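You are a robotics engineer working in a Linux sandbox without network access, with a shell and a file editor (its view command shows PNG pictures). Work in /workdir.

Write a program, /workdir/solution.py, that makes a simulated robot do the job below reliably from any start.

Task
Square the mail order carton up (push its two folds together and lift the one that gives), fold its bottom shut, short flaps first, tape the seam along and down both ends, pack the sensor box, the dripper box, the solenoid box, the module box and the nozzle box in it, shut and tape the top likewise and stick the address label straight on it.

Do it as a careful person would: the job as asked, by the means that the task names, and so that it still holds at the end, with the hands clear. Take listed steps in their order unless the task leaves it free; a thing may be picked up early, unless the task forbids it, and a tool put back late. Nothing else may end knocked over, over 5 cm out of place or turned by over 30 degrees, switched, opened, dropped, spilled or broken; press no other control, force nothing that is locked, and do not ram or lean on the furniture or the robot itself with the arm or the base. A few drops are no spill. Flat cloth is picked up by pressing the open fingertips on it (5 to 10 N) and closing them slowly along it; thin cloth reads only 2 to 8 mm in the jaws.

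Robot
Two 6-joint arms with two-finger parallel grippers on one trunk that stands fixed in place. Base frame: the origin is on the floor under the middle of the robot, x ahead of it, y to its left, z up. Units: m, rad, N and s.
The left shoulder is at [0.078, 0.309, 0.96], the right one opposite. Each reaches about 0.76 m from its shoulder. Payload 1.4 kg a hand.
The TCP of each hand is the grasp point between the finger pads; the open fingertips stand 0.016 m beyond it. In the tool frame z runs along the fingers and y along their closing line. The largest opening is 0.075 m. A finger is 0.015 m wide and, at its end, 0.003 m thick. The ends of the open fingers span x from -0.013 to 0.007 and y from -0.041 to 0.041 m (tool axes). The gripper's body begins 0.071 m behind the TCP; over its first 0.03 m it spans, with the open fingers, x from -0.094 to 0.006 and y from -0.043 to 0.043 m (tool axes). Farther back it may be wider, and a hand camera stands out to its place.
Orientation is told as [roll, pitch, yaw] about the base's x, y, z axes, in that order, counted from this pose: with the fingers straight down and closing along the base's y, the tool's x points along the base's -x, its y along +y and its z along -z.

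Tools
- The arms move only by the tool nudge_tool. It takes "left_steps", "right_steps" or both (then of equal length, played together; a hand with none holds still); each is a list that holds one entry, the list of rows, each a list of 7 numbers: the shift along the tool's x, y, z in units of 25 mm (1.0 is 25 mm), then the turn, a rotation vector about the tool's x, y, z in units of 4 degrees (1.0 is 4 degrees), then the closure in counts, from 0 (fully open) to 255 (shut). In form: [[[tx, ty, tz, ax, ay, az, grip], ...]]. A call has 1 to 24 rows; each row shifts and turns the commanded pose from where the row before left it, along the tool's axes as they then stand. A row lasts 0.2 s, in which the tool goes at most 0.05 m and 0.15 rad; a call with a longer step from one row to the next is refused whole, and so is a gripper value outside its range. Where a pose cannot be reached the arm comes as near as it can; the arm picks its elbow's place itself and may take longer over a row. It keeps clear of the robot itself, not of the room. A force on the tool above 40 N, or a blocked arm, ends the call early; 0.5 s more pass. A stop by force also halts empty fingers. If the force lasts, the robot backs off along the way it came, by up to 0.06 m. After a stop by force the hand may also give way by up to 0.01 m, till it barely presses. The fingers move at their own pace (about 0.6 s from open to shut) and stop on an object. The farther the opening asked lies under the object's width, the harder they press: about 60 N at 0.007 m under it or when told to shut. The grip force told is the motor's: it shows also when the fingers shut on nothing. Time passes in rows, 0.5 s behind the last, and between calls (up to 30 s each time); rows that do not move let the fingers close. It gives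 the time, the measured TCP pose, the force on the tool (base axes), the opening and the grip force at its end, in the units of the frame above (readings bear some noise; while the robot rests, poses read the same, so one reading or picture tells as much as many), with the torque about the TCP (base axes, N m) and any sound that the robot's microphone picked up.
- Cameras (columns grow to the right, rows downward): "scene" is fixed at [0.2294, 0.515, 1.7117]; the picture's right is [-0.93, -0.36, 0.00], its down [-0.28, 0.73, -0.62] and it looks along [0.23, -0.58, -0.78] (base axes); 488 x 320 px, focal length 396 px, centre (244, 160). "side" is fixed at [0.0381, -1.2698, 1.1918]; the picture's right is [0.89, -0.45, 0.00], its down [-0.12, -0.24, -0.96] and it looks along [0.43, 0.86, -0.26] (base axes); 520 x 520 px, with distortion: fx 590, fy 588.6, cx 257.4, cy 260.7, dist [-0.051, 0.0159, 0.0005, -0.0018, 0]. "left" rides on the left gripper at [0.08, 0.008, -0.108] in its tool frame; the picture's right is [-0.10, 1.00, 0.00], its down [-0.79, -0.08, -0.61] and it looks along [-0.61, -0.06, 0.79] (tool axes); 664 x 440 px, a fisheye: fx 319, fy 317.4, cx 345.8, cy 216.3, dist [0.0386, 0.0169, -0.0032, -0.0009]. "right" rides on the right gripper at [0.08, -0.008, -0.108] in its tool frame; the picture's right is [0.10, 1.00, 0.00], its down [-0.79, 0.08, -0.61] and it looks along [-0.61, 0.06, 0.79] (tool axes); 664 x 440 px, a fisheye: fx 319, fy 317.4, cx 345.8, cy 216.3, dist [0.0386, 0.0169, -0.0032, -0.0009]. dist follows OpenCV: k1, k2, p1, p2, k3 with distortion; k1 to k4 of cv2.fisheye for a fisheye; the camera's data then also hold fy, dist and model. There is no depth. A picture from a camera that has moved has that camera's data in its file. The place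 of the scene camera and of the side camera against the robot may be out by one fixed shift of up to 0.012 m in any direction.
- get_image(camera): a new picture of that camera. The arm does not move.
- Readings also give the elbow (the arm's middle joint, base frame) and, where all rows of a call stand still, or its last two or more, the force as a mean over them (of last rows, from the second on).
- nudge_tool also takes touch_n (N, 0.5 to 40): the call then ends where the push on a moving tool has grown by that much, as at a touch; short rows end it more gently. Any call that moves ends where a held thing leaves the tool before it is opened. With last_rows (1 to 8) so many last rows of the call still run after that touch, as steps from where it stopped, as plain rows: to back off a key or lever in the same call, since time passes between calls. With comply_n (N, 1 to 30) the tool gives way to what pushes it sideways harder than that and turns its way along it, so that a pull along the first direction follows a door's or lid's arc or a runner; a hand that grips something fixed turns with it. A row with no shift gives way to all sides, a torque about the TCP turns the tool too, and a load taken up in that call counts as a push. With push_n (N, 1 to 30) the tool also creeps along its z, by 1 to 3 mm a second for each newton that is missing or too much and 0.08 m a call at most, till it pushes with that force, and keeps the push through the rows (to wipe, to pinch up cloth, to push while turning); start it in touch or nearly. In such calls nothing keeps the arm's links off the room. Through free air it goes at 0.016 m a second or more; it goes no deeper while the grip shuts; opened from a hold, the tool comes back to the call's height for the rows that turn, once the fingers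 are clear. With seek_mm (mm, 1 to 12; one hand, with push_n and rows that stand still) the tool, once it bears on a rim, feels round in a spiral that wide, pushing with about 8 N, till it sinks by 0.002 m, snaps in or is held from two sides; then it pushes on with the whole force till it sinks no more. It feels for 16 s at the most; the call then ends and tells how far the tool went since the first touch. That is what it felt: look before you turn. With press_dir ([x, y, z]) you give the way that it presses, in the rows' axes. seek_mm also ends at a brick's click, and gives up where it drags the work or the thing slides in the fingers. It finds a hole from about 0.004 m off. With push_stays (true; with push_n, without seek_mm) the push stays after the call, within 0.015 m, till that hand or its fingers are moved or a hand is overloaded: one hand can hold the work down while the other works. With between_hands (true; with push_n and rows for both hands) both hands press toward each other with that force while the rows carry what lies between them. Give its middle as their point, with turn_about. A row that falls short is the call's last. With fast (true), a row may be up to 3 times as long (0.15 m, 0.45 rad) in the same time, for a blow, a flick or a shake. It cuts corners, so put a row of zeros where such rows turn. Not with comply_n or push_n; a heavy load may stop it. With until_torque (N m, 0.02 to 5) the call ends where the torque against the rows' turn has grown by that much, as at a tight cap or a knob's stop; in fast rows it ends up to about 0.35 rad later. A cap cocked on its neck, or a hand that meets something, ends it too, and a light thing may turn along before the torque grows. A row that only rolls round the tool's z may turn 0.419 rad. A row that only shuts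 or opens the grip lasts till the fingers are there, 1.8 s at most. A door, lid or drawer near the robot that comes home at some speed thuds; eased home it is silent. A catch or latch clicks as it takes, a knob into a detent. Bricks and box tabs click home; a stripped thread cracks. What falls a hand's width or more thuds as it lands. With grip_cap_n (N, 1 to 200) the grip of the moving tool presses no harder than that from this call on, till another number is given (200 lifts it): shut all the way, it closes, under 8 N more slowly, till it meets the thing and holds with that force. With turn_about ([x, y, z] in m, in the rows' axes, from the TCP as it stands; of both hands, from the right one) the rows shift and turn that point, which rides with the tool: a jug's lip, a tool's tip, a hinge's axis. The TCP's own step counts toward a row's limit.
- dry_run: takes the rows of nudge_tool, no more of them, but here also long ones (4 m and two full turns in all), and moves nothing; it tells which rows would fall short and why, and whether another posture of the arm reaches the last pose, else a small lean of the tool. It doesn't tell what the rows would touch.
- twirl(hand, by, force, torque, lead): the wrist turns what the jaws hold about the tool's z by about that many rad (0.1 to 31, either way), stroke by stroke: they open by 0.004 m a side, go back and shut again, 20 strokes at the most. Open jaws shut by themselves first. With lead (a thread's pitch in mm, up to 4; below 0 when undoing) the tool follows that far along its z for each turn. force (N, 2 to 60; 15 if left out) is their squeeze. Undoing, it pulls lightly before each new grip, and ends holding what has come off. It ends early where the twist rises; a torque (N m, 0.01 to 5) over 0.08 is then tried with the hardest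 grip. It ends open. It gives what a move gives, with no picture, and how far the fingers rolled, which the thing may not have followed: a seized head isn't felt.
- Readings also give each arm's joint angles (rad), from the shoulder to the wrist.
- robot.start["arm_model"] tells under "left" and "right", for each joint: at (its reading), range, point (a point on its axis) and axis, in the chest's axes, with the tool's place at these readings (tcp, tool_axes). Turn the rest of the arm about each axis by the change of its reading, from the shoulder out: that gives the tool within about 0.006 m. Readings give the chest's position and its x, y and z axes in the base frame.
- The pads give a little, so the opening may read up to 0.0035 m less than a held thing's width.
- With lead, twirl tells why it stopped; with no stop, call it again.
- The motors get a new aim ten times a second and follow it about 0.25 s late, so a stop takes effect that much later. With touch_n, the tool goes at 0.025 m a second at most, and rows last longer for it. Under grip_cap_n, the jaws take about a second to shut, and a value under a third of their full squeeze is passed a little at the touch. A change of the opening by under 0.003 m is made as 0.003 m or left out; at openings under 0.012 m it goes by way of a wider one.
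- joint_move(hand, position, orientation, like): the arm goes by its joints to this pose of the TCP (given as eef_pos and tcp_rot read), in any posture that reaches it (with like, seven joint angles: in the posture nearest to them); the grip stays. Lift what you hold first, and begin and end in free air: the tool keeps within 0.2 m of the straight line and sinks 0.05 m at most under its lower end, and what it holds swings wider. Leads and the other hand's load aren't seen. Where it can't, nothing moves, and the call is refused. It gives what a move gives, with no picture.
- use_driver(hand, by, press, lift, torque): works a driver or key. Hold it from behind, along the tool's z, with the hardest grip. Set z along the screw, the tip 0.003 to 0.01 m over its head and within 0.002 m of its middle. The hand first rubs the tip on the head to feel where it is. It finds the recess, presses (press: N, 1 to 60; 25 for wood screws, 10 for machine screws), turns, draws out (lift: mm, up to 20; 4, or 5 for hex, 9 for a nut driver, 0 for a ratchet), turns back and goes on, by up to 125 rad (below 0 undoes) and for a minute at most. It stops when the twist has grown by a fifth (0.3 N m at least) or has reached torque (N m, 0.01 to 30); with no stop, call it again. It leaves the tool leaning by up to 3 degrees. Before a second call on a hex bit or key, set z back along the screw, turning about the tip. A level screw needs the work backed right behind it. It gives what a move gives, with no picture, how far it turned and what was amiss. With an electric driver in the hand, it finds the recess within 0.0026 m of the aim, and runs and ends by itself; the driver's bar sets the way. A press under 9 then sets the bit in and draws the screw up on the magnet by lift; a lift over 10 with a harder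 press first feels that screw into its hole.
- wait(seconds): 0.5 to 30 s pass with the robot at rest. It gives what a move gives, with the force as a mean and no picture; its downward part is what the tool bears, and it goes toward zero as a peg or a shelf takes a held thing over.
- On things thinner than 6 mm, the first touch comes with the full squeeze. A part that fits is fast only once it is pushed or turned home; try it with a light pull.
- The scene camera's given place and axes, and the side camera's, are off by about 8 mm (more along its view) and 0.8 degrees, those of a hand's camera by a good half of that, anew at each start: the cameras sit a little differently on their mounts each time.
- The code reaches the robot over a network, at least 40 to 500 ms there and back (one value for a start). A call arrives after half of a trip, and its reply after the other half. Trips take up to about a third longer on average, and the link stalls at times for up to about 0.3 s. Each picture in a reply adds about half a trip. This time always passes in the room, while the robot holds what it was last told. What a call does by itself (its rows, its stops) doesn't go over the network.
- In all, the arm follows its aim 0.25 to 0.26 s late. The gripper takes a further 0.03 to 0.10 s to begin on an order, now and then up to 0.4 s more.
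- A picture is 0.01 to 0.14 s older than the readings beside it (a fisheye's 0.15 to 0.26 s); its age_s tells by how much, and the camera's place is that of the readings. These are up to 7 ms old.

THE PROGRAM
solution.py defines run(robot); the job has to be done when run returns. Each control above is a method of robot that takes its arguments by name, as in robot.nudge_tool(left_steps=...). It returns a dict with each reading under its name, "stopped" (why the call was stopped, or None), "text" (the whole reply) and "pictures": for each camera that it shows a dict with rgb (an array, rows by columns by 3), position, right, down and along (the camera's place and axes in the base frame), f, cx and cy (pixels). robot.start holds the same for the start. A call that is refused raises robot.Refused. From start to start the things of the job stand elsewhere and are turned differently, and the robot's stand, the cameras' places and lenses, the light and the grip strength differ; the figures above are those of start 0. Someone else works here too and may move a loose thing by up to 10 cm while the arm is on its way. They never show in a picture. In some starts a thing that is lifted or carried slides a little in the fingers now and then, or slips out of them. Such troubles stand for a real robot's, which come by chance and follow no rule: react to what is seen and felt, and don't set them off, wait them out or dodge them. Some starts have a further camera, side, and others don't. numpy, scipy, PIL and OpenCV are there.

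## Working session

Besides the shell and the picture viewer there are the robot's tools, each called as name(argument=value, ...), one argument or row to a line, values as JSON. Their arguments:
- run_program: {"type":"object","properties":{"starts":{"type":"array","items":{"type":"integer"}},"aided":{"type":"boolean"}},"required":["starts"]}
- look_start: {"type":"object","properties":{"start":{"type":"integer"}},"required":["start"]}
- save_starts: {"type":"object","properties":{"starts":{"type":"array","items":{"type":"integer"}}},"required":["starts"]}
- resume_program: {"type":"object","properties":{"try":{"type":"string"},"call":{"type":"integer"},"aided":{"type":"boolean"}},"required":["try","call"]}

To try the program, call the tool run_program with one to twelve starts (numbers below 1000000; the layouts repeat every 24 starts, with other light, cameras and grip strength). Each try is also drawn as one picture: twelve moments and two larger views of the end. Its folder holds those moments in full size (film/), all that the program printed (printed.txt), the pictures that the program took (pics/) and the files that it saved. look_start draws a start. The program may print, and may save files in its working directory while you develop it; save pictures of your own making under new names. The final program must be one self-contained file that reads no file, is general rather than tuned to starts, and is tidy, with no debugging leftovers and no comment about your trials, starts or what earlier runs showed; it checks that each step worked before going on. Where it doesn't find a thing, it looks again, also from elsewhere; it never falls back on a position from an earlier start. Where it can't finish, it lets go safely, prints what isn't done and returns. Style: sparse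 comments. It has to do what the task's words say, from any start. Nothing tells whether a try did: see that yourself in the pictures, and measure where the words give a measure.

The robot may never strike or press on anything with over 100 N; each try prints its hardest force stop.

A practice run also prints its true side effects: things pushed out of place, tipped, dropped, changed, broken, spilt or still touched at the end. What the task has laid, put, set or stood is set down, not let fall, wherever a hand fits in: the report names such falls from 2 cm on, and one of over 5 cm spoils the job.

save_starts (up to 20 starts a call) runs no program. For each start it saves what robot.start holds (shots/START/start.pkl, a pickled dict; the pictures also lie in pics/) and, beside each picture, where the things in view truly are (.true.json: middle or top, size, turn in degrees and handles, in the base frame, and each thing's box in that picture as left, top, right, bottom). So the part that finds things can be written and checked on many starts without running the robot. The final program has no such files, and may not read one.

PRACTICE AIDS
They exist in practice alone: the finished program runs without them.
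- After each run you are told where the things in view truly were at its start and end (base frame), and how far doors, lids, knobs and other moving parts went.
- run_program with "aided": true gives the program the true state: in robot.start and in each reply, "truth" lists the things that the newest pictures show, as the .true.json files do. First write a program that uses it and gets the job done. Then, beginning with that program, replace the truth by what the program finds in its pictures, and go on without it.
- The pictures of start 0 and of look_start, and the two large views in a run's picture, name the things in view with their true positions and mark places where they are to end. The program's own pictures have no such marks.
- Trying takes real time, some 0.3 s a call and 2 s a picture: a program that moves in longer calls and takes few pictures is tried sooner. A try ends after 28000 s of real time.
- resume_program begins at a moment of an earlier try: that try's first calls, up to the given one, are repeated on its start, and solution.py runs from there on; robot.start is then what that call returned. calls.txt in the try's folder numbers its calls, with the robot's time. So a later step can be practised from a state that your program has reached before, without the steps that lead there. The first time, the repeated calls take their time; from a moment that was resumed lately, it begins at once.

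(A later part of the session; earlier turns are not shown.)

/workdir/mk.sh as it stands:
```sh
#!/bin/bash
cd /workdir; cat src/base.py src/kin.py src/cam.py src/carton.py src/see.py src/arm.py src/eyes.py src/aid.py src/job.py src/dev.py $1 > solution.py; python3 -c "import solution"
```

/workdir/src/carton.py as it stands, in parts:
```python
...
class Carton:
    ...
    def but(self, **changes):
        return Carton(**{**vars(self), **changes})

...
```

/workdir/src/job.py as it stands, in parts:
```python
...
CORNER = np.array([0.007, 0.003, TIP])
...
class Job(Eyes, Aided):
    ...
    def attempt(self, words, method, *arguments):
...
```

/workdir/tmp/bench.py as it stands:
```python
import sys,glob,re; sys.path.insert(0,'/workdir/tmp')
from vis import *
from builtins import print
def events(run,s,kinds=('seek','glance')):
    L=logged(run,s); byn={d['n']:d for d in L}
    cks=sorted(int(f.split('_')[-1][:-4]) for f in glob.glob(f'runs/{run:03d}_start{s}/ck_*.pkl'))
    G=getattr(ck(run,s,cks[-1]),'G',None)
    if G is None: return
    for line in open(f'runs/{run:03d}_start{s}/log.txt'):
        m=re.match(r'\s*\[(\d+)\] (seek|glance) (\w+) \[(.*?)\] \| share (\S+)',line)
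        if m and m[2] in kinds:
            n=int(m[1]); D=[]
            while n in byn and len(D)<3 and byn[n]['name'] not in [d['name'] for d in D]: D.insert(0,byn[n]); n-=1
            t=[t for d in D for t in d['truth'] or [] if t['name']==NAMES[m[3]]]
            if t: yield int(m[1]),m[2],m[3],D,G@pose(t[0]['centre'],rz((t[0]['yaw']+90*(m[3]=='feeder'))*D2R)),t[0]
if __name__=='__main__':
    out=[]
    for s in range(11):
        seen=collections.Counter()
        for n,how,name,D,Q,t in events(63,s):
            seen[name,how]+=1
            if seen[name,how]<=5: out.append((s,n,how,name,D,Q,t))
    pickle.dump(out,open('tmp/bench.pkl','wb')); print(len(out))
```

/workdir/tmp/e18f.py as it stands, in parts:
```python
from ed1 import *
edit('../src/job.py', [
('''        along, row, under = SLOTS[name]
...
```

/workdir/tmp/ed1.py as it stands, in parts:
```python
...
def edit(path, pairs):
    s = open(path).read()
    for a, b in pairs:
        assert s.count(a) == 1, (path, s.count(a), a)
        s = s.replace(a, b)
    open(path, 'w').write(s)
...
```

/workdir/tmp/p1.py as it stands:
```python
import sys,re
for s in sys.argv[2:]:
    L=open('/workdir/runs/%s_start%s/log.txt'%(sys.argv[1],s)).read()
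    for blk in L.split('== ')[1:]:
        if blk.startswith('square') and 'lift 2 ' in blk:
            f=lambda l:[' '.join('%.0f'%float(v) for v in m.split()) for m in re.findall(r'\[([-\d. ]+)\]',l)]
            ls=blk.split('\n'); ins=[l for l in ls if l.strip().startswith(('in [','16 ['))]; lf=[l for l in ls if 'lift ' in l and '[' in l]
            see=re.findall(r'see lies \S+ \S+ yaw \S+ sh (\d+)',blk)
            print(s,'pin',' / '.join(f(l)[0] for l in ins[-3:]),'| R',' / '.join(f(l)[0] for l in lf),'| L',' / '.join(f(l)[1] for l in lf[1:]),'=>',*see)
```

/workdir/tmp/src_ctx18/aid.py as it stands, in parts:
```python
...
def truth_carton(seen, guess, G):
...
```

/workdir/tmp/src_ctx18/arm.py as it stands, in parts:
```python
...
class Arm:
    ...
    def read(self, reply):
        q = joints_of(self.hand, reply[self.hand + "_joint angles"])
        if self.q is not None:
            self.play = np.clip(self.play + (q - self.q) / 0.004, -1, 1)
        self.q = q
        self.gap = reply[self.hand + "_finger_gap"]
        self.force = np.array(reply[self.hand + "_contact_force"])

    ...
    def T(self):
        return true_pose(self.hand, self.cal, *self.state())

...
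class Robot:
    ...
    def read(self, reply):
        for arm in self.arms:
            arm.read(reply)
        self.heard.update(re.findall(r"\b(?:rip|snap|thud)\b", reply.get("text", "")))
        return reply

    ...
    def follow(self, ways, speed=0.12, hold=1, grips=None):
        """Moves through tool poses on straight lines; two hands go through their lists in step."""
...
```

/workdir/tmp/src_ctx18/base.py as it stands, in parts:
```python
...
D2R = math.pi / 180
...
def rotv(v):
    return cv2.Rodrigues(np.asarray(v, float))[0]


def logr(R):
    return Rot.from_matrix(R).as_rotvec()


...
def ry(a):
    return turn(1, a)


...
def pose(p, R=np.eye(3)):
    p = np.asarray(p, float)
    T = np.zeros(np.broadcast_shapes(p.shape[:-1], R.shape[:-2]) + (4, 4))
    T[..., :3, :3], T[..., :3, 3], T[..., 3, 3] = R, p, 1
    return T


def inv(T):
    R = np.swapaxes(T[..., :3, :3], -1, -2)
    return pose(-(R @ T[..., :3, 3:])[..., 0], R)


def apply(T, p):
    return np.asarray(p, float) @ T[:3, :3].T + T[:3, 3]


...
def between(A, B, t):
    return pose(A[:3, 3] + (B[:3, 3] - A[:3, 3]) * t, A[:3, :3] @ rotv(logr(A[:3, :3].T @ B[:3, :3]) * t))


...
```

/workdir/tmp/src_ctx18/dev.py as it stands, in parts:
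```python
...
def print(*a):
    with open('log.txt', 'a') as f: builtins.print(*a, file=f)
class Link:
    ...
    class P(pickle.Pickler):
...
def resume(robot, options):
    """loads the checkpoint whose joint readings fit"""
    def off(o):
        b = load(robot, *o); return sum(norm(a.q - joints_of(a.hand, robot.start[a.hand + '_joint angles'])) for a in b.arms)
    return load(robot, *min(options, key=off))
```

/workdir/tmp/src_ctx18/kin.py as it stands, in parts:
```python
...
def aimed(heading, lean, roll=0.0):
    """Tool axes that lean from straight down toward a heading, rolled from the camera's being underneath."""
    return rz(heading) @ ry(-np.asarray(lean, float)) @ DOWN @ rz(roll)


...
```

```bash
cd /workdir; for d in runs/091_start*; do echo "$(basename $d) $(grep -h "^Couldn\|^Gave" $d/log.txt | sort | uniq -c | tr '\n' ';' | cut -c1-420)"; done; sed -n '/   plan/,$p' runs/091_start25/log.txt | grep -v "TEXT\|creep" | cut -c1-150 | head -48
```

```text
091_start25       8 Couldn't push the flat carton into reach: the left arm has no posture for pushing the flat carton;      1 Gave up trying to push the flat carton into reach;
091_start27       1 Couldn't pack the module box: the module isn't where it was;
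091_start31 
091_start34       1 Couldn't make room: the sensor isn't where it was;
091_start35 
091_start36       1 Couldn't square the carton up: the carton isn't found;      1 Couldn't tape the top: a move was stopped;
091_start37       1 Couldn't slide the carton to close the bottom: the carton isn't where it was;
091_start40       1 Couldn't make room: the module isn't where it was;
091_start42 
091_start43       1 Couldn't pack the sensor box: a move was stopped;
091_start44       1 Couldn't pack the nozzle box: a move was stopped;
091_start46       7 Couldn't look things over: the carton isn't found;      1 Couldn't make room: a move was stopped;      1 Couldn't push the flat carton into reach: the carton isn't found;      1 Couldn't push the flat carton into reach: the carton isn't where it was;      1 Gave up trying to look things over;
   plan 0.55 -0.25 -15.0 room [0.011]
[161 249s] == push the flat carton into reach
flat [ 0.478 -0.204] -0.04 0.04 -20.0
  [164] confirm lies 0.485 -0.288 yaw 4 sh 2 fl [0 0 0 0] [0 0 0 0] | share 0.97 err 1 mm 0.0 deg sh 0 [0 0 0 0]
  [178] see lies 0.487 -0.305 yaw 5 sh 2 fl [0 0 0 0] [0 0 0 0] | share 0.96 err 1 mm 0.0 deg sh 0 [0 0 0 0]
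   plan 0.564 -0.231 -19.0 room [0.005]
[178 274s] == push the flat carton into reach
flat [ 0.479 -0.22 ] 0.0 0.05 -24.0
  [184] confirm lies 0.487 -0.305 yaw 5 sh 2 fl [0 0 0 0] [0 0 0 0] | share 0.98 err 2 mm 0.4 deg sh 0 [0 0 0 0]
  [198] see lies 0.542 -0.314 yaw -19 sh 2 fl [0 0 0 0] [0 0 0 0] | share 0.95 err 1 mm 0.0 deg sh 0 [0 0 0 0]
   plan 0.57 -0.233 -19.0 room [0.003]
[198 308s] == square the carton up
ramp [40. 10.  0.]
  [203] confirm lies 0.542 -0.314 yaw -19 sh 2 fl [0 0 0 0] [0 0 0 0] | share 0.73 err 2 mm 0.1 deg sh 0 [0 0 0 0]
      in [ 7.7 -2.2  5.7] [-8.6  6.7  2.6]
      16 [ 7.1 -0.3  1.8] [-0.8 -3.5 11.8]
      lift 2 [-3.  0. -2.] [1. 0. 0.] [ 3.  -6.5 -1.5] [-0.2 -3.  10.6]
      lift 11 [ 1. -0. -1.] [ 1. -0.  0.] [-0.7 -3.2 -4.5] [ 1.6 -2.3 10.6]
      lift 20 [-5. 11.  6.] [-2.  0. -2.] [-0.6 -0.8 -3.3] [ 2.5 -3.4  9.8]
      lift 29 [-3. 10.  8.] [-1.  0. -1.] [ 0.5 -0.7 -3.1] [ 2.6 -3.6  9.6]
      lift 38 [-2. 11. 11.] [-2. -0. -1.] [ 4.7 -3.9 -1.6] [ 1.2 -3.5  9.3]
  [228] see lies 0.562 -0.286 yaw -23 sh 2 fl [ 1  1 -1 -1] [0 0 0 0] | share 0.97 err 1 mm 0.0 deg sh 0 [0 0 0 0]
   plan 0.573 -0.263 -23.0 room [0.011]
[228 354s] == push the flat carton into reach
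flat [ 0.597 -0.207] -0.06 0.0 0.0
   tight pushing the flat carton left -2.24
Couldn't push the flat carton into reach: the left arm has no posture for pushing the flat carton
[228 354s] == look things over
  [233] see lies 0.562 -0.286 yaw -23 sh 2 fl [ 1  1 -1 -1] [0 0 0 0] | share 0.87 err 1 mm 0.2 deg sh 0 [0 0 0 0]
   plan 0.573 -0.264 -23.0 room [0.011]
[234 359s] == push the flat carton into reach
flat [ 0.597 -0.209] -0.06 0.0 0.0
   tight pushing the flat carton left -2.21
Couldn't push the flat carton into reach: the left arm has no posture for pushing the flat carton
[234 359s] == look things over
  [239] see lies 0.562 -0.286 yaw -23 sh 2 fl [ 1  1 -1 -1] [0 0 0 0] | share 0.90 err 1 mm 0.2 deg sh 0 [0 0 0 0]
   plan 0.573 -0.264 -23.0 room [0.011]
[240 362s] == push the flat carton into reach
flat [ 0.597 -0.209] -0.06 0.0 0.0
   tight pushing the flat carton left -2.19
Couldn't push the flat carton into reach: the left arm has no posture for pushing the flat carton
[240 362s] == look things over
  [245] see lies 0.562 -0.286 yaw -23 sh 2 fl [ 1  1 -1 -1] [0 0 0 0] | share 0.79 err 1 mm 0.2 deg sh 0 [0 0 0 0]
   plan 0.572 -0.263 -23.0 room [0.011]
[246 366s] == push the flat carton into reach
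flat [ 0.596 -0.208] -0.06 0.0 0.0
   tight pushing the flat carton left -2.05
Couldn't push the flat carton into reach: the left arm has no posture for pushing the flat carton
```

```bash
cd /workdir && sed -n 66,203p src/job.py
```

```text
    def taped(self):
        return self.carton.taped if self.carton else 0

    def flat_plan(self):
        """How far to push the flat carton sideways, then ahead and round, so that both hands can work on it."""
        M = self.carton.middle
        yaw = math.atan2(M[1, 0], M[0, 0])
        side, ahead, turn = grid(np.arange(-24, 25, 2) / 100, np.arange(25) / 100, np.arange(-50, 31, 4) * D2R + 2 * D2R)
        moves = pose(np.outer(side, EY)) @ arc(ahead, turn)
        front = M @ moves @ inv(M) @ self.carton.T
        x, y = front[:, 0, 3], front[:, 1, 3]
        far = np.hypot(x - self.left.base[0], y - self.left.base[1])
        off = np.maximum(np.abs(np.c_[x, far, yaw + turn] - [0.575, 0.712, -0.26]) - [0.035, 0.012, 0.12], 0) @ [1, 1, 0.15]
        cost = 10 * off + np.abs(side) + ahead + 0.12 * (side != 0) + 0.12 * (ahead != 0) + 9 * (0.11 * np.abs(turn) > ahead + 1e-6)
        cost += (0.07 if self.carton.shear == FLAT else 0.15) * ((side != 0) | (ahead != 0))
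        nearest = M[0, 3] + side * M[0, 1] - (HIGH_LONG + FLAP) * M[0, 0] - 0.14 * abs(M[0, 1])
        cost += 100 * np.maximum(0.225 - nearest, 0) * (ahead != 0)
        best = np.argsort(cost)[:600]
        rim = grid((-1, 0, 1), np.linspace(-1, 1, 7), (0,)).T * [HIGH_LONG + FLAP, (LONG + WIDE) / 2, 0] + [0, 0, 0.02]
        leaning = [[x, (LONG + WIDE) / 2 + z, z] for x in (0, 0.07, HIGH_LONG + FLAP) for z in (0.04, 0.08)]
        rim = np.vstack([rim, leaning, [[-0.03, -0.27, 0.03], [-0.03, -0.3, 0.05], [-0.07, -0.31, 0.05]]])
        ends = M @ moves[best]
        room = box_distance(rim @ np.swapaxes(ends[:, :3, :3], 1, 2) + ends[:, None, :3, 3], self.fixed(("table", *SLOTS))).min(-1)
        k = best[np.argmin(cost[best] + 20 * np.maximum(0.025 - room, 0))]
        print('   plan', x[k].round(3), y[k].round(3), ((yaw + turn[k]) / D2R).round(), 'room', room[best == k].round(3))  #dev
        return side[k], ahead[k], turn[k]

    def push_flat(self, contacts, normal, moves):
        """Pushes the flat carton by fingertips at points of its rim through moves, all given in its middle's frame."""
        c, M = self.carton, self.carton.middle
        frames = M @ moves[[0] * 4 + [*range(1, len(moves)), -1]]
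        back, up = np.r_[0.035, 0.028, 0.016, 0.005, [0] * (len(moves) - 1), 0.02], np.r_[0.04, 0.008, [0.0035] * (len(moves) + 1), 0.03]
        states = [c.but(T=F @ inv(M) @ c.T) for F in frames]
        ways, partner = {}, None
        for arm, point in contacts.items():
            tips = [np.r_[apply(F, point - b * normal)[:2], TABLE + u] for F, b, u in zip(frames, back, up)]
            normals = unit(-0.2 * frames[:, :3, :3] @ normal - EZ)
            ways[arm] = self.tip_way(arm, tips, normals, states, range(12), partner, "pushing the flat carton")
            partner = arm.solve(ways[arm])[0]
        self.reach_both({arm: way[0] for arm, way in ways.items()}, 0)
        self.confirm(*ways)
        self.follow({arm: way[1] for arm, way in ways.items()}, 0.06)
        self.refine(*ways, within=0.003)
        self.creep({arm: way[2:-1] for arm, way in ways.items()}, 0.05)
        self.follow({arm: way[-1] for arm, way in ways.items()}, 0.08)
        self.carton = states[-1]
        self.see_carton()

    def place_flat(self, side, ahead, turn):
        print('flat', self.carton.T[:2, 3], side, ahead, turn / D2R)  #dev
        if side:
            normal, stroke = np.sign(side) * EY, np.arange(0, min(abs(side), 0.1) + 0.01, 0.02)
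            self.push_flat({self.arms[int(side > 0)]: -normal * (LONG + WIDE + CARD) / 2}, normal, pose(np.outer(stroke, normal)))
        else:
            t = np.linspace(0, 1, 2 + int((ahead + 0.14 * abs(turn)) / 0.04))
            self.push_flat({arm: 0.14 * arm.side * EY - (HIGH_LONG + FLAP) * EX for arm in self.arms}, EX, arc(ahead * t, turn * t))

    def pin_way(self, c):
        """Poses of the shut left fingertips on their way onto the lower layer: between the layers if there is room, else onto its ledge."""
        if c.shear == FLAT:
            level = 6 + (0, 2, -2)[self.flat_tries % 3]
            steps, tilts = [(-40, 40), (-22, 9), *((x, level) for x in (-15, -8, -2, 4)), (9, 3)], (14,)
        else:
            depth = min(100 * math.sin(c.shear), 30)
            steps, tilts = [(-35, 40), (-20, 14), (0, 10), (depth, 8), (depth, 3)], range(35, 66, 5)
        tilt, lean, roll = grid(tilts, range(10, 61, 5), range(-10, 31, 10) if c.shear > FLAT else (0,)) * D2R
        tips = apply(c.T, [(x / 1000 - HIGH_LONG - FLAP, -0.02, z / 1000 - CARD / 2) for x, z in steps])
        options = pose(tips, (c.T[:3, :3] @ ry(-tilt) @ aimed(-math.pi / 2, lean, roll))[:, None]) @ pose(-CORNER)
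        opened = [box for a in (40, 90, 125) for box in c.but(shear=a * D2R).boxes(without=(0, 4, 8, 9, 10, 11))] * int(c.shear > FLAT)
        return options[self.choose(self.left, options, self.fixed(("table",)), self.fixed()[:1] + opened, 0, False, 0.3 * np.abs(lean - 0.6), "holding the lower layer")]

    def pin_layer(self, way):
        """Comes in over the lower layer's rim and bears down on it."""
        L = self.left
        trace = lambda tag: print('     ', tag, (apply(inv(self.carton.T) @ L.T, CORNER) * 1e3 + [137, 20, 1.75]).round(1), L.force)  #dev
        self.creep({L: way}, 0.03)
        trace('in')  #dev
        if L.tip[2] > TABLE + 0.009:
            raise Failed("the left fingertips have missed the lower layer")
        for force in (3, 7, 13):
            L.push = force * (0.33 * self.carton.T[:3, 0] - EZ)
            self.settle(L, hold=1)
        trace(16)  #dev

    def fold_way(self, c, angles, gap, partner):
        """Poses of the right hand that come up to the right fold, then have a fingertip under it at these angles."""
        table, *rest = self.fixed()
        tilt, lean, roll = grid(range(30, 61, 5), range(10, 51, 5), range(-15, 31, 15)) * D2R
        along, under, taper = (-0.105, 0.009, 0) if gap else (-0.04, 0.03, 0.25)
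        slope = np.maximum(angles, (math.pi / 2 + taper - tilt)[:, None])
        tips = [along, -LONG / 2, 0] - WIDE * rx(-angles)[..., 1] + under * rx(-slope)[..., 1]
        tips = np.concatenate([tips[:, :1] + [[0, -0.025, 0.04], [0, -0.02, 0.004]], tips], 1)
        tips[..., 2] = np.maximum(tips[..., 2], 0 if gap else 0.004)
        options = c.T @ pose(tips, (rx(tilt) @ aimed(0, lean, roll))[:, None]) @ pose(-self.right.point)
        cost = 2 * np.abs(tilt - 0.7 - taper / 2) + np.abs(roll)
        k = self.choose(self.right, options, rest, [table], gap, partner, cost, "lifting the fold")
        print('ramp', (np.array([tilt[k], lean[k], roll[k]]) / D2R).round())  #dev
        return options[k]

    def square(self):
        """Pushes the right fold toward the left one, whose layer the left hand holds, and lifts it: a flat carton a little, else up and over."""
        L, R, c = self.left, self.right, self.carton
        flat, inward = c.shear == FLAT, c.T[:3, 1]
        gap, angles = (0.075, np.linspace(c.shear, 38 * D2R, 5)) if flat else (0, np.linspace(c.shear, 135 * D2R, 9))
        L.point, R.point = CORNER, CORNER - 0.0405 * flat * EY
        pin = self.pin_way(c)
        above, beside, *way = self.fold_way(c, angles, gap, L.solve(pin[-1])[0])
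        self.reach_both({L: pin[0], R: above}, {L: 0, R: gap})
        self.confirm(L, R)
        self.follow({L: pin[1], R: beside}, 0.06)
        self.refine(R)
        self.flat_tries, k = self.flat_tries + 1, 0
        try:
            self.pin_layer(pin[2:])
            held, bearing = L.tip, L.goal
            R.push, L.push = inward - 2.5 * EZ, L.push - 1.5 * inward
            self.follow({R: pose(-0.006 * inward) @ way[0]}, 0.04)
            for k, angle in enumerate(angles):
                rise = min(0.47, math.pi / 2 - angle) if k else -0.45 * flat
                R.push = (4.5 if k else 3.3) * (math.cos(rise) * inward + math.sin(rise) * EZ)
                away = pose(apply(bearing, CORNER), rotv(-0.25 * flat * angle * inward) @ bearing[:3, :3]) @ pose(-CORNER)
                self.follow({R: way[k], L: away}, 0.04 + 0.02 * angle)
                print('      lift', round(angle / D2R), ((R.T - R.goal)[:3, 3] @ c.T[:3, :3] * 1e3).round(), ((L.tip - held) @ c.T[:3, :3] * 1e3).round(), R.force, L.force)  #dev
                self.aid_lift(k)  #dev
                if norm(L.tip - held) > 0.025 or R.miss > 0.045 or (k == 0 and flat and (R.T - R.goal)[:3, 3] @ inward > 0.01):
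                    raise Failed("the fold doesn't give")
            self.link.wait(seconds=8)
        finally:
            self.carton = c.but(shear=max(c.shear, 0.78 * angles[k] - 15 * D2R))
            back = [T for T, angle in zip(way[:k + 1], angles) if angle > self.carton.shear - 0.3 + 0.15 * flat][::-1]
            R.push = None
            self.follow({R: [*back, pose(-0.03 * inward + 0.01 * EZ) @ back[-1]]}, 0.08)
            L.push = None
            self.follow({L: [pose(0.004 * EZ) @ L.goal, pin[1], pin[0]]}, 0.08)
            L.point = R.point = TIP * EZ
        self.see_carton()

    def pinch(self, arm, force):
```

```bash
cd /workdir && sed -n '/== make room/,$p' runs/091_start46/log.txt | grep -v "TEXT\|creep\|carry\|took\|   to \|restage" | cut -c1-150 | sed -n '1,200p' | grep -v "glance\|seek \(sen\|dri\|sol\|mod\|noz\)" | head -52; echo; sed -n '/== square/,/== stand/p' runs/091_start36/log.txt | grep -v "TEXT\|creep" | cut -c1-150 | head -20; python3 tmp/p1.py 091 25 27 31 34 35 36 37 40 42 43 44 46
```

```text
[96 152s] == make room
stopped: stopped in row 10 (left hand): the held thing left the tool; the commanded pose is now the measured one [] [('left', array([-0.27,  0.98, -0.
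Couldn't make room: a move was stopped
[120 191s] == look things over
  [126] see lies 0.507 -0.351 yaw 7 sh 2 fl [0 0 0 0] [0 0 0 0] | share 0.92 err 1 mm 0.1 deg sh 0 [0 0 0 0]
   astray 129 right [0.018 0.059] [-0.015 -0.009  0.047  0.022 -0.003 -0.003] [-9.  -3.3 -2.8]
[134 208s] == make room
   plan 0.521 -0.264 11.0 room [0.019]
[188 288s] == push the flat carton into reach
flat [ 0.497 -0.268] 0.0 0.03 4.0
  [194] confirm lies 0.507 -0.351 yaw 7 sh 2 fl [0 0 0 0] [0 0 0 0] | share 0.69 err 2 mm 0.5 deg sh 0 [0 0 0 0]
  [208] see lies 0.538 -0.343 yaw 12 sh 2 fl [0 0 0 0] [0 0 0 0] | share 0.97 err 2 mm 0.1 deg sh 0 [0 0 0 0]
   plan 0.522 -0.26 12.0 room [0.022]
[208 323s] == square the carton up
   tight holding the lower layer left 0.34 0.07
   tight lifting the fold right -0.29 0.56
ramp [ 30.  50. -15.]
  [213] confirm lies 0.538 -0.343 yaw 12 sh 2 fl [0 0 0 0] [0 0 0 0] | share 0.68 err 1 mm 0.2 deg sh 0 [0 0 0 0]
      in [ 4.5 -1.   4.8] [-6.7 12.4  3.1]
      16 [ 6.3 -4.1  6. ] [-7.3  1.8 16.9]
      lift 2 [-4. -4. -1.] [0. 1. 1.] [ 2.2 -7.1 -0.1] [ 0.3 -7.9  9.3]
      lift 11 [-1.  3.  0.] [4. 6. 2.] [ 4.6 -7.4 -4.9] [-1.2 -4.8  9.8]
      lift 20 [-1.  0. -1.] [5. 6. 2.] [ 3.7 -8.5 -5.7] [ 0.2 -8.7  9.9]
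      lift 29 [-4. 19.  2.] [ 2.  4. -1.] [ 2.7 -4.9 -1.7] [ 1.2 -8.7  9.4]
      lift 38 [-4. 17.  2.] [2. 4. 0.] [ 2.1 -5.  -1.7] [ 0.2 -8.5  9. ]
  [239] see lies 0.546 -0.322 yaw 10 sh 2 fl [ 0  1 -1  0] [1 0 0 0] | share 0.97 err 1 mm 0.1 deg sh -0 [ 0 -1  1  0]
   plan 0.533 -0.239 10.0 room [-0.001]
[239 374s] == square the carton up
ramp [ 35.  45. -15.]
  [244] confirm lies 0.546 -0.322 yaw 10 sh 2 fl [ 0  1 -1  0] [0 0 0 0] | share 0.67 err 2 mm 0.1 deg sh -0 [ 0 -1  1  0]
      in [ 6.6 -3.5  5. ] [-7.1 10.5  2.7]
      16 [ 5.8 -3.9  5.7] [-3.1 -3.1 15.9]
      lift 2 [-7. -1. -1.] [1. 5. 2.] [ 2.4 -7.2 -1.6] [ 0.9 -7.   9.8]
      lift 11 [-0.  0.  1.] [4. 5. 2.] [ 3.8 -7.9 -4.9] [-0.3 -5.6  8.7]
      lift 20 [-3. 16.  4.] [ 2.  6. -0.] [ 3.1 -4.8 -1.8] [-1.4 -5.1  9.1]
      lift 29 [-4. 12.  5.] [ 2.  6. -1.] [ 3.  -4.7 -1.8] [-1.5 -5.6  9.8]
      lift 38 [-3. 14.  5.] [2. 6. 0.] [ 3.4 -5.5 -1.9] [-2.1 -1.8 12. ]
  [270] see lies 0.555 -0.304 yaw 9 sh 2 fl [ 0  1 -1  0] [0 0 0 0] | share 0.96 err 2 mm 0.1 deg sh -0 [ 0 -1  1  0]
   plan 0.544 -0.22 9.0 room [-0.011]
[270 425s] == square the carton up
ramp [40. 40.  0.]
  [275] confirm lies 0.555 -0.304 yaw 9 sh 2 fl [ 0  1 -1  0] [0 0 0 0] | share 0.67 err 2 mm 0.1 deg sh -0 [ 0 -1  1  0]
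      in [ 5.4 -1.   5. ] [-7.1  8.1  2.3]
      16 [ 7.2 -7.   6.7] [-8.4  3.9 15.9]
      lift 2 [-0.  1.  1.] [ 0.  3. -0.] [ 2.6 -5.1 -0.1] [-1.1 -5.4  9.6]
      lift 11 [0. 1. 1.] [1. 7. 0.] [ 5.8 -7.8 -4.6] [-0.3 -6.2  8.8]
      lift 20 [-2.  3.  2.] [ 1.  6. -0.] [ 5.7 -7.7 -3.1] [ 0.4 -6.4 10.1]
      lift 29 [ 1. 18. 15.] [ 2.  8. -2.] [ 3.3 -6.6 -1.8] [-0.2 -5.4  9.1]
      lift 38 [ 1. 15. 12.] [ 1.  7. -1.] [ 4.7 -8.1 -0.5] [ 0.2 -5.6  8.8]
  [299] see lies 0.562 -0.285 yaw 6 sh 2 fl [ 0  1 -1  0] [0 0 0 0] | share 0.97 err 2 mm 0.1 deg sh 0 [0 0 0 0]
   plan 0.626 -0.126 -14.0 room [-0.003]
[299 476s] == push the flat carton into reach

[210 321s] == square the carton up
ramp [40. 10.  0.]
  [215] confirm lies 0.582 -0.243 yaw -10 sh 2 fl [0 0 0 0] [0 0 0 0] | share 0.77 err 5 mm 0.6 deg sh 0 [0 0 0 0]
      in [ 6.7 -2.   4.3] [-7.6  6.5  2.5]
      16 [ 7.4 -1.5  2.3] [-2.6  0.4 18.3]
      lift 2 [-4. -2. -2.] [0. 0. 0.] [ 3.1 -6.2 -2.6] [ 1.1 -2.2 11.1]
      lift 11 [-1. -1.  3.] [3. 1. 2.] [-1.4 -3.8 -3.8] [ 2.3 -1.4 11.2]
      lift 20 [-0.  0.  4.] [3. 1. 1.] [-0.5 -3.  -3.4] [ 0.6 -2.7 11.7]
      lift 29 [-0.  1.  3.] [3. 1. 1.] [ 0.1 -2.1 -3.5] [ 1.9 -2.3 10.2]
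      lift 38 [-1.  1.  4.] [2. 1. 2.] [-0.4 -3.9 -4.3] [ 1.3 -2.2 10.7]
  [241] see lies 0.588 -0.242 yaw -10 sh 13 fl [ 0  1 -1  1] [0 0 0 0] | share 0.97 err 3 mm 0.1 deg sh -0 [ 0 -1  1 -1]
   plan 0.603 -0.164 -10.0 room [0.047]
[241 368s] == square the carton up
ramp [45. 20.  0.]
  [246] confirm lies 0.588 -0.242 yaw -10 sh 13 fl [ 0  1 -1  1] [0 0 0 0] | share 0.73 err 3 mm 0.8 deg sh -1 [0 0 0 0]
      in [21.7 -2.8  6.6] [-3.9  4.4  3.9]
      16 [23.4 -2.2  6.1] [-6.6  1.3 17.8]
      lift 13 [-4.  4.  1.] [-1. -0. -1.] [ 0.9 -4.5 -2. ] [-4.3  3.6 17.2]
      lift 28 [1. 9. 4.] [-0. -0. -1.] [ 5.3 -6.7 -2.8] [-2.8  3.1 16.7]
      lift 43 [-1.  9.  6.] [ 0. -1. -0.] [ 5.9 -6.2 -2.3] [-3.9  2.2 15.5]
25 pin 8 -2 6 / 7 -0 2 | R -3 0 -2 / 1 -0 -1 / -5 11 6 / -3 10 8 / -2 11 11 | L 1 -0 0 / -2 0 -2 / -1 0 -1 / -2 -0 -1 => 2
27 pin 6 -2 4 / 5 -6 6 | R -4 1 -0 / -1 1 2 / 2 -1 -3 / 2 -1 -1 / -1 5 6 | L 1 3 0 / 2 3 1 / 2 3 1 / 2 3 2 => 13
31 pin 7 -1 4 / 7 -1 2 | R -3 -0 -1 / 2 1 2 / 3 1 2 / 2 1 2 / 2 2 3 | L 4 2 2 / 4 2 2 / 5 2 3 / 5 1 3 => 12
34 pin 6 -2 5 / 6 -2 4 | R -2 1 1 / 2 2 -3 / -3 18 11 / -5 18 9 / -5 19 11 | L 5 -2 2 / 8 4 -1 / 8 4 0 / 8 4 -0 => 2
34 pin 5 -3 4 / 6 -2 4 | R -2 2 0 / 4 3 -0 / 4 2 -5 / -3 19 9 / -4 17 12 | L 4 0 1 / 4 2 1 / 5 4 -1 / 6 4 0 => 2
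34 pin 6 -1 3 / 6 -1 3 | R -1 2 1 / 1 2 -1 / 4 1 -5 / 4 1 -4 / 1 7 3 | L 2 -0 1 / 5 2 1 / 5 2 2 / 6 2 2 => 10
35 pin 8 -1 3 / 9 -2 3 | R -6 -1 -1 / -1 -0 0 / 2 -0 0 / 3 2 3 / 2 3 5 | L 3 1 2 / 3 0 1 / 4 1 1 / 3 1 1 => 13
36 pin 7 -2 4 / 7 -2 2 | R -4 -2 -2 / -1 -1 3 / -0 0 4 / -0 1 3 / -1 1 4 | L 3 1 2 / 3 1 1 / 3 1 1 / 2 1 2 => 13
37 pin 7 -0 2 / 7 -1 1 | R -1 0 1 / -2 -0 -1 / -0 -0 1 / -0 1 2 / -1 2 3 | L 1 -0 1 / 1 1 1 / 0 -0 1 / 2 0 2 => 12
40 pin 7 -2 4 / 7 -2 4 | R -3 -1 0 / -1 -0 0 / 2 -1 -2 / 3 -1 -1 / 2 1 2 | L 2 -0 1 / 4 2 1 / 4 1 1 / 11 2 2 => 9
42 pin 7 -0 3 / 7 -2 3 | R 3 -1 -0 / 7 0 5 / 8 -0 3 / 9 2 6 / 7 3 5 | L 1 -1 1 / 1 -1 0 / 2 -1 1 / 3 -1 2 => 12
43 pin 8 -1 4 / 8 -3 4 | R -0 -1 2 / 3 1 2 / 3 -1 -3 / 4 0 -2 / 2 2 2 | L 3 1 -0 / 3 1 -2 / 4 3 -1 / 5 3 -1 => 12
44 pin 7 -2 4 / 10 -4 5 | R -2 -1 -1 / 3 1 1 / 6 0 -0 / 5 1 1 / 3 3 3 | L 4 3 0 / 8 5 2 / 8 6 2 / 8 5 2 => 12
46 pin 4 -1 5 / 6 -4 6 | R -4 -4 -1 / -1 3 0 / -1 0 -1 / -4 19 2 / -4 17 2 | L 4 6 2 / 5 6 2 / 2 4 -1 / 2 4 0 => 2
46 pin 7 -4 5 / 6 -4 6 | R -7 -1 -1 / -0 0 1 / -3 16 4 / -4 12 5 / -3 14 5 | L 4 5 2 / 2 6 -0 / 2 6 -1 / 2 6 0 => 2
46 pin 5 -1 5 / 7 -7 7 | R -0 1 1 / 0 1 1 / -2 3 2 / 1 18 15 / 1 15 12 | L 1 7 0 / 1 6 -0 / 2 8 -2 / 1 7 -1 => 2
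```

```bash
cd /workdir && cat bench.py | head -20; grep -n "== square" runs/091_start{25,34,46}/log.txt; cat > exp38.py <<'EOF'

def run(robot):
    b = resume(robot, [(91, 46, '208'), (91, 25, '198'), (91, 34, open('/workdir/runs/091_start34/log.txt').read().split('== square')[0].rsplit('[', 1)[1].split()[0])])
    b.c0 = b.carton.but(); crops = []
    def lift(k):
        r = b.link.get_image(camera='left'); im = r['pictures']['left']['rgb']
        crops.append(cv2.resize(im[60:230, 260:410], None, fx=2, fy=2, interpolation=cv2.INTER_CUBIC))
        b.link.get_image(camera='scene')
        t = truth_carton(b.link.fresh, b.carton, b.G); L = b.left
        if t:
            D = inv(b.c0.T) @ t.T; P = inv(t.T) @ L.T
            print('        true sh %.0f' % (t.shear / D2R), 'moved', (D[:3, 3] * 1e3).round(), (logr(D[:3, :3]) / D2R).round(1), 'pin', (apply(P, CORNER) * 1e3 + [137, 20, 1.75]).round(1),
                  'tilt %.0f' % (math.atan2(P[0, 2], -P[2, 2]) / D2R), 'rot err', (logr(L.T[:3, :3] @ L.goal[:3, :3].T) @ t.T[:3, :3] / D2R).round(), 'fl', (t.flaps[0] / D2R).round())
        cv2.imwrite('lift.png', np.hstack(crops)[..., ::-1])
    b.aid_lift = lift
    b.aid_step = lambda w: None
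    b.attempt('square', b.square)
EOF
./mk.sh exp38.py
```

```text
def truth(b, tag):
    b.link.get_image(camera='scene')
    t = truth_carton(b.link.fresh, b.carton, b.G)
    c0 = b.c0
    e = lambda a: ((a.T - a.goal)[:3, 3] @ c0.T[:3, :3] * 1e3).round().astype(int)
    if t is None: print(tag, 'no truth'); return 0
    D = inv(c0.T) @ t.T; i = lambda v: np.round(v).astype(int)
    tips = lambda a, P: min((apply(inv(P) @ a.T, [0, s * (a.gap / 2 + 0.0015), TIP]) for s in (-1, 1)), key=lambda p: p[2])
    print('%-6s sh %.0f' % (tag, t.shear / D2R), 'at', i(D[:3, 3] * 1e3), 'rot', i(logr(D[:3, :3]) / D2R), 'fl', i(t.flaps[0] / D2R), 'L', (tips(b.left, t.T) * 1e3 + [137, 0, 1.75]).round(1), 'R/wall', i(tips(b.right, t.plates()[0][1]) * 1e3),
          'eL', e(b.left), 'eR', e(b.right))
    b.true = t
    return t.shear
runs/091_start25/log.txt:64:[198 308s] == square the carton up
runs/091_start34/log.txt:50:[166 275s] == square the carton up
runs/091_start34/log.txt:67:[195 321s] == square the carton up
runs/091_start34/log.txt:84:[223 367s] == square the carton up
runs/091_start34/log.txt:109:[267 432s] == square the carton up
runs/091_start46/log.txt:65:[208 323s] == square the carton up
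runs/091_start46/log.txt:84:[239 374s] == square the carton up
runs/091_start46/log.txt:101:[270 425s] == square the carton up
```

resume_program(
  try="091_start46",
  call=208,
  aided=true,
)

```text
start 46: the program ran to its end; ended at 376 s after 41 calls; force stops 0; side effects: none; picture: runs/092_start46/film.png
truly, at the start (base frame, m): mail order carton middle [0.497, -0.266, 0.742], turned -83.0 degrees; sensor box middle [0.388, 0.049, 0.76], turned -180.0 degrees; mail order carton inside top [0.452, -0.272, 0.828], turned -83.0 degrees; dripper box middle [0.478, 0.036, 0.757], turned 78.0 degrees; solenoid box middle [0.473, 0.162, 0.76], turned 76.0 degrees; module box middle [0.538, -0.092, 0.756], turned -154.0 degrees; nozzle box middle [0.407, -0.071, 0.755], turned 1.0 degrees; address label middle [0.705, -0.073, 0.815], turned -68.0 degrees; mail order carton left bottom flap middle [0.403, -0.243, 0.749], turned to 0.0 degrees (shut 90.0, open 0.0); mail order carton front bottom flap middle [0.404, -0.278, 0.742], turned to 0.0 degrees (shut 90.0, open 0.0); mail order carton left wall middle [0.492, -0.231, 0.749], turned to 2.0 degrees (shut 90.0, open 0.0); mail order carton back bottom flap middle [0.425, -0.447, 0.752], turned to 0.0 degrees (shut 90.0, open 0.0); mail order carton right bottom flap middle [0.433, -0.481, 0.745], turned to -0.0 degrees (shut 90.0, open 0.0); mail order carton left top flap middle [0.581, -0.22, 0.749], turned to 0.0 degrees (shut 90.0, open 0.0); mail order carton back wall middle [0.518, -0.435, 0.752], turned to 178.0 degrees (shut 90.0, open 0.0); mail order carton front top flap middle [0.59, -0.254, 0.742], turned to 0.0 degrees (shut 90.0, open 0.0)
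truly, at the end (base frame, m): mail order carton middle [0.532, -0.236, 0.742], turned -80.0 degrees; sensor box middle [0.339, 0.3, 0.76], turned 152.0 degrees; mail order carton inside top [0.488, -0.244, 0.829], turned -80.0 degrees; dripper box middle [0.34, 0.181, 0.757], turned -173.0 degrees; solenoid box middle [0.473, 0.163, 0.76], turned 75.0 degrees; module box middle [0.587, 0.172, 0.756], turned -42.0 degrees; nozzle box middle [0.565, 0.302, 0.755], turned -27.0 degrees; address label middle [0.705, -0.073, 0.815], turned -68.0 degrees; mail order carton left wall middle [0.526, -0.201, 0.749], turned to 2.0 degrees (shut 90.0, open 0.0); mail order carton left bottom flap middle [0.437, -0.217, 0.748], turned to 0.4 degrees (shut 90.0, open 0.0); mail order carton left top flap middle [0.614, -0.186, 0.749], turned to 0.0 degrees (shut 90.0, open 0.0); mail order carton front bottom flap middle [0.439, -0.252, 0.742], turned to -0.0 degrees (shut 90.0, open 0.0); mail order carton back bottom flap middle [0.469, -0.42, 0.752], turned to -0.8 degrees (shut 90.0, open 0.0); mail order carton right bottom flap middle [0.479, -0.454, 0.746], turned to 1.0 degrees (shut 90.0, open 0.0); mail order carton front top flap middle [0.624, -0.22, 0.742], turned to 0.3 degrees (shut 90.0, open 0.0); mail order carton back wall middle [0.562, -0.403, 0.752], turned to 178.0 degrees (shut 90.0, open 0.0)
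truly, parts that move: mail order carton left bottom flap turns from 90 (shut) to 0 (open) degrees: 0 at the start, 0 to 2.6 on the way, 0.4 at the end; mail order carton front bottom flap turns from 90 (shut) to 0 (open) degrees: 0 at the start, -2 to 0 on the way, -0 at the end; mail order carton left wall turns from 90 (shut) to 0 (open) degrees: 2 at the start, 2 to 18.7 on the way, 2 at the end; mail order carton back bottom flap turns from 90 (shut) to 0 (open) degrees: 0 at the start, -2.6 to 0.4 on the way, -0.8 at the end; mail order carton right bottom flap turns from 90 (shut) to 0 (open) degrees: -0 at the start, -0.1 to 3.6 on the way, 1 at the end; mail order carton left top flap turns from 90 (shut) to 0 (open) degrees: 0 at the start, 0 to 0 on the way, 0 at the end; mail order carton back wall turns from 90 (shut) to 0 (open) degrees: 178 at the start, 161.3 to 178 on the way, 178 at the end; mail order carton front top flap turns from 90 (shut) to 0 (open) degrees: 0 at the start, 0 to 0.3 on the way, 0.3 at the end
```

```bash
cd /workdir && grep -v "TEXT\|creep" runs/092_start46/log.txt | cut -c1-170
```

```text
   tight holding the lower layer left 0.34 0.07
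   tight lifting the fold right -0.29 0.56
ramp [ 30.  50. -15.]
  [213] confirm lies 0.538 -0.343 yaw 12 sh 2 fl [0 0 0 0] [0 0 0 0] | share 0.69 err 1 mm 0.2 deg sh 0 [0 0 0 0]
      in [ 6.1 -3.2  4.4] [-7.5  9.6  4.6]
      16 [ 5.7 -0.2  8.3] [-6.6  1.9 12.3]
      lift 2 [-4. -3. -0.] [0. 0. 1.] [ 2.4 -8.5 -0.7] [-5.5  2.6 10.4]
        true sh 2 moved [ 0. -1.  0.] [ 0.  -0.1  0.1] pin [5.7 1.5 8.6] tilt 14 rot err [ 1.  1. -0.] fl [-0. -0.  0.  0.]
      lift 11 [-0.  1. -0.] [ 6. -1. -0.] [ 4.  -6.4 -4.5] [-0.4 -8.   9.7]
        true sh 9 moved [5. 4. 1.] [-0.   0.6  0.3] pin [ 6.4 -3.9  5.8] tilt 18 rot err [-0.  0.  1.] fl [-2.  2. -2.  2.]
      lift 20 [-1.  2.  3.] [ 4. -0. -1.] [ 4.  -8.4 -3.2] [ 0.3 -8.3  9.1]
        true sh 19 moved [6. 4. 1.] [-0.1  0.8  0. ] pin [ 3.7 -4.8  3.8] tilt 20 rot err [-0.  0.  0.] fl [-2.  4. -3.  3.]
      lift 29 [-2. 18.  2.] [ 3.  1. -3.] [ 3.5 -4.7 -3.3] [ 0.6 -8.5  9. ]
        true sh 2 moved [15. 21.  0.] [-0.  -0.  -2.2] pin [ -4.  -25.6   4.5] tilt 23 rot err [-0.  1.  0.] fl [-0.  1. -1.  0.]
      lift 38 [-3. 17.  4.] [ 3. -0. -2.] [ 3.  -6.2 -0.1] [-0.9 -6.9  9.9]
        true sh 2 moved [15. 21.  0.] [-0.  -0.  -2.2] pin [ -4.3 -26.6   6. ] tilt 25 rot err [-0.  1. -0.] fl [-0.  1. -1.  0.]
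  [249] see lies 0.546 -0.320 yaw 10 sh 2 fl [ 0  1 -1  0] [0 0 0 0] | share 0.93 err 2 mm 0.1 deg sh 0 [0 0 0 0]
```

View /workdir/runs/092_start46/lift.png

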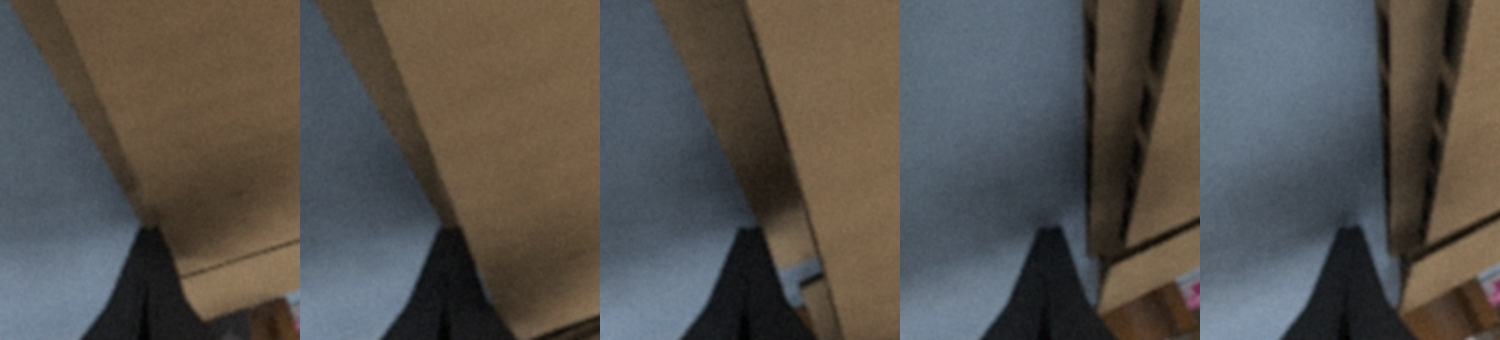

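```bash
cd /workdir && sed -n 1,60p src/arm.py; grep -n "def body" -A18 src/arm.py; grep -n "def aimed" -A6 src/*.py; ls runs/07[7-9]*/*.png runs/08[0-4]*/*.png | grep -v film | head -30
```

```text
# ---------------------------------------------------------------- arms
LEADS = np.array([[0.0] * 6, [0.006, 0.025, 0.017, 0.022, 0.018, 0.016], [-0.006, -0.028, -0.027, -0.023, -0.018, -0.016]])
FINE = np.array([0.0015, 0.0015, 0.002, 0.003, 0.004, 0.006])
STIFF = np.array([80.0, 80.0, 80.0, 10.0, 10.0, 10.0])
# calibration: joint zeros, camera mount, sag per N m, gear play, arm mount
CAL_MEAN = np.r_[np.zeros(12), 0, 0.0004, 0.0004, 0.008, 0.012, 0, -0.003, -0.001, -0.0006, -0.0013, -0.0017, -0.0015,
                 0, 0, -0.003, -0.002, -0.015, 0]
CAL_SIGMA = np.r_[0.008, 0.02, 0.025, 0.05, 0.035, 0.06, [0.003] * 3, [0.005] * 3, 1e-4, 0.0008, 0.001, 0.002, 0.003,
                  1e-4, [0.0007] * 6, [0.012] * 2, 0.005, 0.004, 0.008, 0.002]
# spheres (x, y, z, radius) that fill a finger, counted from its pad, and the rest of the hand
FINGER = np.array([[0, 0.002, 0.012, 0.004], [-0.003, 0.003, -0.002, 0.007], [-0.008, 0.006, -0.02, 0.011],
                   [-0.014, 0.008, -0.037, 0.014], [-0.009, 0.011, -0.055, 0.014], [-0.036, 0.008, -0.052, 0.015],
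                   [-0.06, 0.006, -0.058, 0.012], [-0.084, 0.004, -0.061, 0.010]])
FINGER_HULL = np.array([[x, y * w, -0.074] for x, w in ((0.005, 0.024), (-0.094, 0.01)) for y in (-1, 1)])
PALM = np.array([[x, y, -0.083, 0.02] for x in (-0.012, -0.044, -0.076) for y in (-0.026, 0.026)]
                + [[-0.044, 0, z, 0.033] for z in (-0.11, -0.14, -0.172)]
                + [[0.01, 0, -0.13, 0.01], [0.045, 0, -0.128, 0.01], [0.088, 0, -0.122, 0.02]])
TRUNK = [(pose([0.045, 0, 0.865]), np.array([0.13, 0.425, 0.045])), (pose([-0.04, 0, 1.3]), np.array([0.05, 0.05, 0.45]))]


def camera_mount(hand):
    s = SIDE[hand]
    along = unit([-0.609, -0.0595 * s, 0.791])
    return pose([0.0797, 0.0083 * s, -0.108], frame(along, x=[-0.0975 * s, 0.9952, 0.0005]))


def load_torques(points, axes, at, force):
    return (np.cross(axes, at[..., None, :] - points) * force).sum(-1)


def weight_torques(hand, q, load=None):
    """Joint torques from the arm's own weight and from a held load (mass, place in the tool's frame)."""
    pts, axes, T = chain(hand, q)
    p1, p2, p3, p4 = np.moveaxis(pts, -2, 0)[1:5]
    parts = [(1, (p1 + p2) / 2, 1.0), (2, p2 * 0.55 + p3 * 0.45, 1.0), (3, (p3 + p4) / 2, 0.45), (4, p4, 0.4),
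             (5, p4 + T[..., :3, 2] * 0.07, 0.65)]
    if load:
        parts.append((5, T[..., :3, 3] + T[..., :3, :3] @ load[1], load[0]))
    return sum(load_torques(pts, axes, p, -9.81 * m * EZ) * (np.arange(6) <= j) for j, p, m in parts)


def arm_mount(hand, cal):
    base = pose([0.06, 0.3 * SIDE[hand], 0.92])
    return base @ small(cal[24:30]) @ inv(base)


def true_pose(hand, cal, q, tau, play):
    return arm_mount(hand, cal) @ fk(hand, q + cal[:6] + cal[12:18] * tau + cal[18:24] * play)


class Arm:
    def __init__(self, hand):
        self.hand, self.side = hand, SIDE[hand]
        self.base = np.array([0.06, 0.3 * self.side, 0.96])
        self.cal = CAL_MEAN.copy()
        self.grip, self.gap = 0.0, 0.075
        self.load = self.push = self.holds = self.held = None
        self.point = TIP * EZ
111:    def body(self, q, gap=None):
112-        """Centres and radii of spheres that fill the arm and what it holds; the fingertips come first."""
113-        pts, axes, T = chain(self.hand, q + self.cal[:6] + self.cal[12:18] * weight_torques(self.hand, q, self.load))
114-        finger = FINGER + [0, (self.gap if gap is None else gap) / 2, 0, 0]
115-        local = [np.stack([finger, finger * [1, -1, 1, 1]], 1).reshape(-1, 4), PALM]
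116-        local = np.vstack(local + ([] if self.held is None else [self.held]))
117-        p1, p2, p3, p4 = np.moveaxis(pts, -2, 0)[1:5]
118-        knee = p2 + FORE_UP * unit(np.cross(p3 - p2, axes[..., 1, :]))
119-        links = [(p4 - 0.062 * axes[..., 4, :], 0.042), (p3, 0.046), (p2, 0.056), (knee, 0.046)]
120-        links += [(p3 + (knee - p3) * t, 0.032) for t in (0.2, 0.4, 0.6, 0.8)]
121-        links += [(p1 + (p2 - p1) * t, 0.045) for t in (0.25, 0.5, 0.75)]
122-        centres = np.concatenate([local[:, :3] @ np.swapaxes(T[..., :3, :3], -1, -2) + T[..., None, :3, 3],
123-                                  np.stack([p for p, _ in links], -2)], -2)
124-        return apply(arm_mount(self.hand, self.cal), centres), np.r_[local[:, 3], [r for _, r in links]]
125-
126-    def sag(self, q):
127-        return (weight_torques(self.hand, q, self.load) - weight_torques(self.hand, q) + self.push_torques(q)) / STIFF
128-
129-    def commands(self, qs):
src/kin.py:62:def aimed(heading, lean, roll=0.0):
src/kin.py-63-    """Tool axes that lean from straight down toward a heading, rolled from the camera's being underneath."""
src/kin.py-64-    return rz(heading) @ ry(-np.asarray(lean, float)) @ DOWN @ rz(roll)
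src/kin.py-65-
src/kin.py-66-
src/kin.py-67-def tip_pose(tip, R):
src/kin.py-68-    return pose(np.asarray(tip, float) - TIP * R[..., 2], R)
runs/077_start2/a_right.png
runs/077_start2/a_scene.png
runs/077_start2/b_right.png
runs/077_start2/b_scene.png
runs/078_start4/k3_right.png
runs/078_start4/k3_scene.png
runs/078_start4/k5_right.png
runs/078_start4/k5_scene.png
runs/078_start4/k8_right.png
runs/078_start4/k8_scene.png
runs/079_start2/single5_left.png
runs/079_start2/single8_left.png
runs/079_start2/stand5_left.png
runs/079_start2/stand8_left.png
runs/080_start2/pin_left.png
runs/080_start2/up_left.png
runs/080_start2/up_right.png
runs/080_start2/up_scene.png
runs/081_start2/pin_left.png
runs/081_start2/up_left.png
runs/081_start2/up_right.png
runs/081_start2/up_scene.png
runs/082_start10/w0_scene.png
runs/082_start10/w2_scene.png
runs/082_start10/w4_scene.png
runs/082_start10/w7_scene.png
runs/083_start10/w0_scene.png
runs/083_start10/w2_scene.png
runs/083_start10/w4_scene.png
runs/083_start10/w7_scene.png
```

```bash
cd /workdir/tmp && cat > e18g.py <<'EOF'
from ed1 import *
edit('../src/job.py', [
('''            held, bearing = L.tip, L.goal
''', '''            held, bearing = L.tip, L.goal @ pose(CORNER)
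            # on the ledge, the fingertips swing round till their end lies level and their flank is clear of the rising flap
            swung = pose(bearing[:3, 3], c.T[:3, :3] @ ry(-3 * D2R) @ aimed(-55 * D2R, 47 * D2R)) if flat else bearing
'''),
('''                away = pose(apply(bearing, CORNER), rotv(-0.25 * flat * angle * inward) @ bearing[:3, :3]) @ pose(-CORNER)
                self.follow({R: way[k], L: away}, 0.04 + 0.02 * angle)
''', '''                self.follow({R: way[k], L: between(bearing, swung, min(k / 2, 1)) @ pose(-CORNER)}, 0.04 + 0.02 * angle)
'''),
])
EOF
python3 e18g.py; cd ..; ./mk.sh exp38.py
```

```text
(no output)
```

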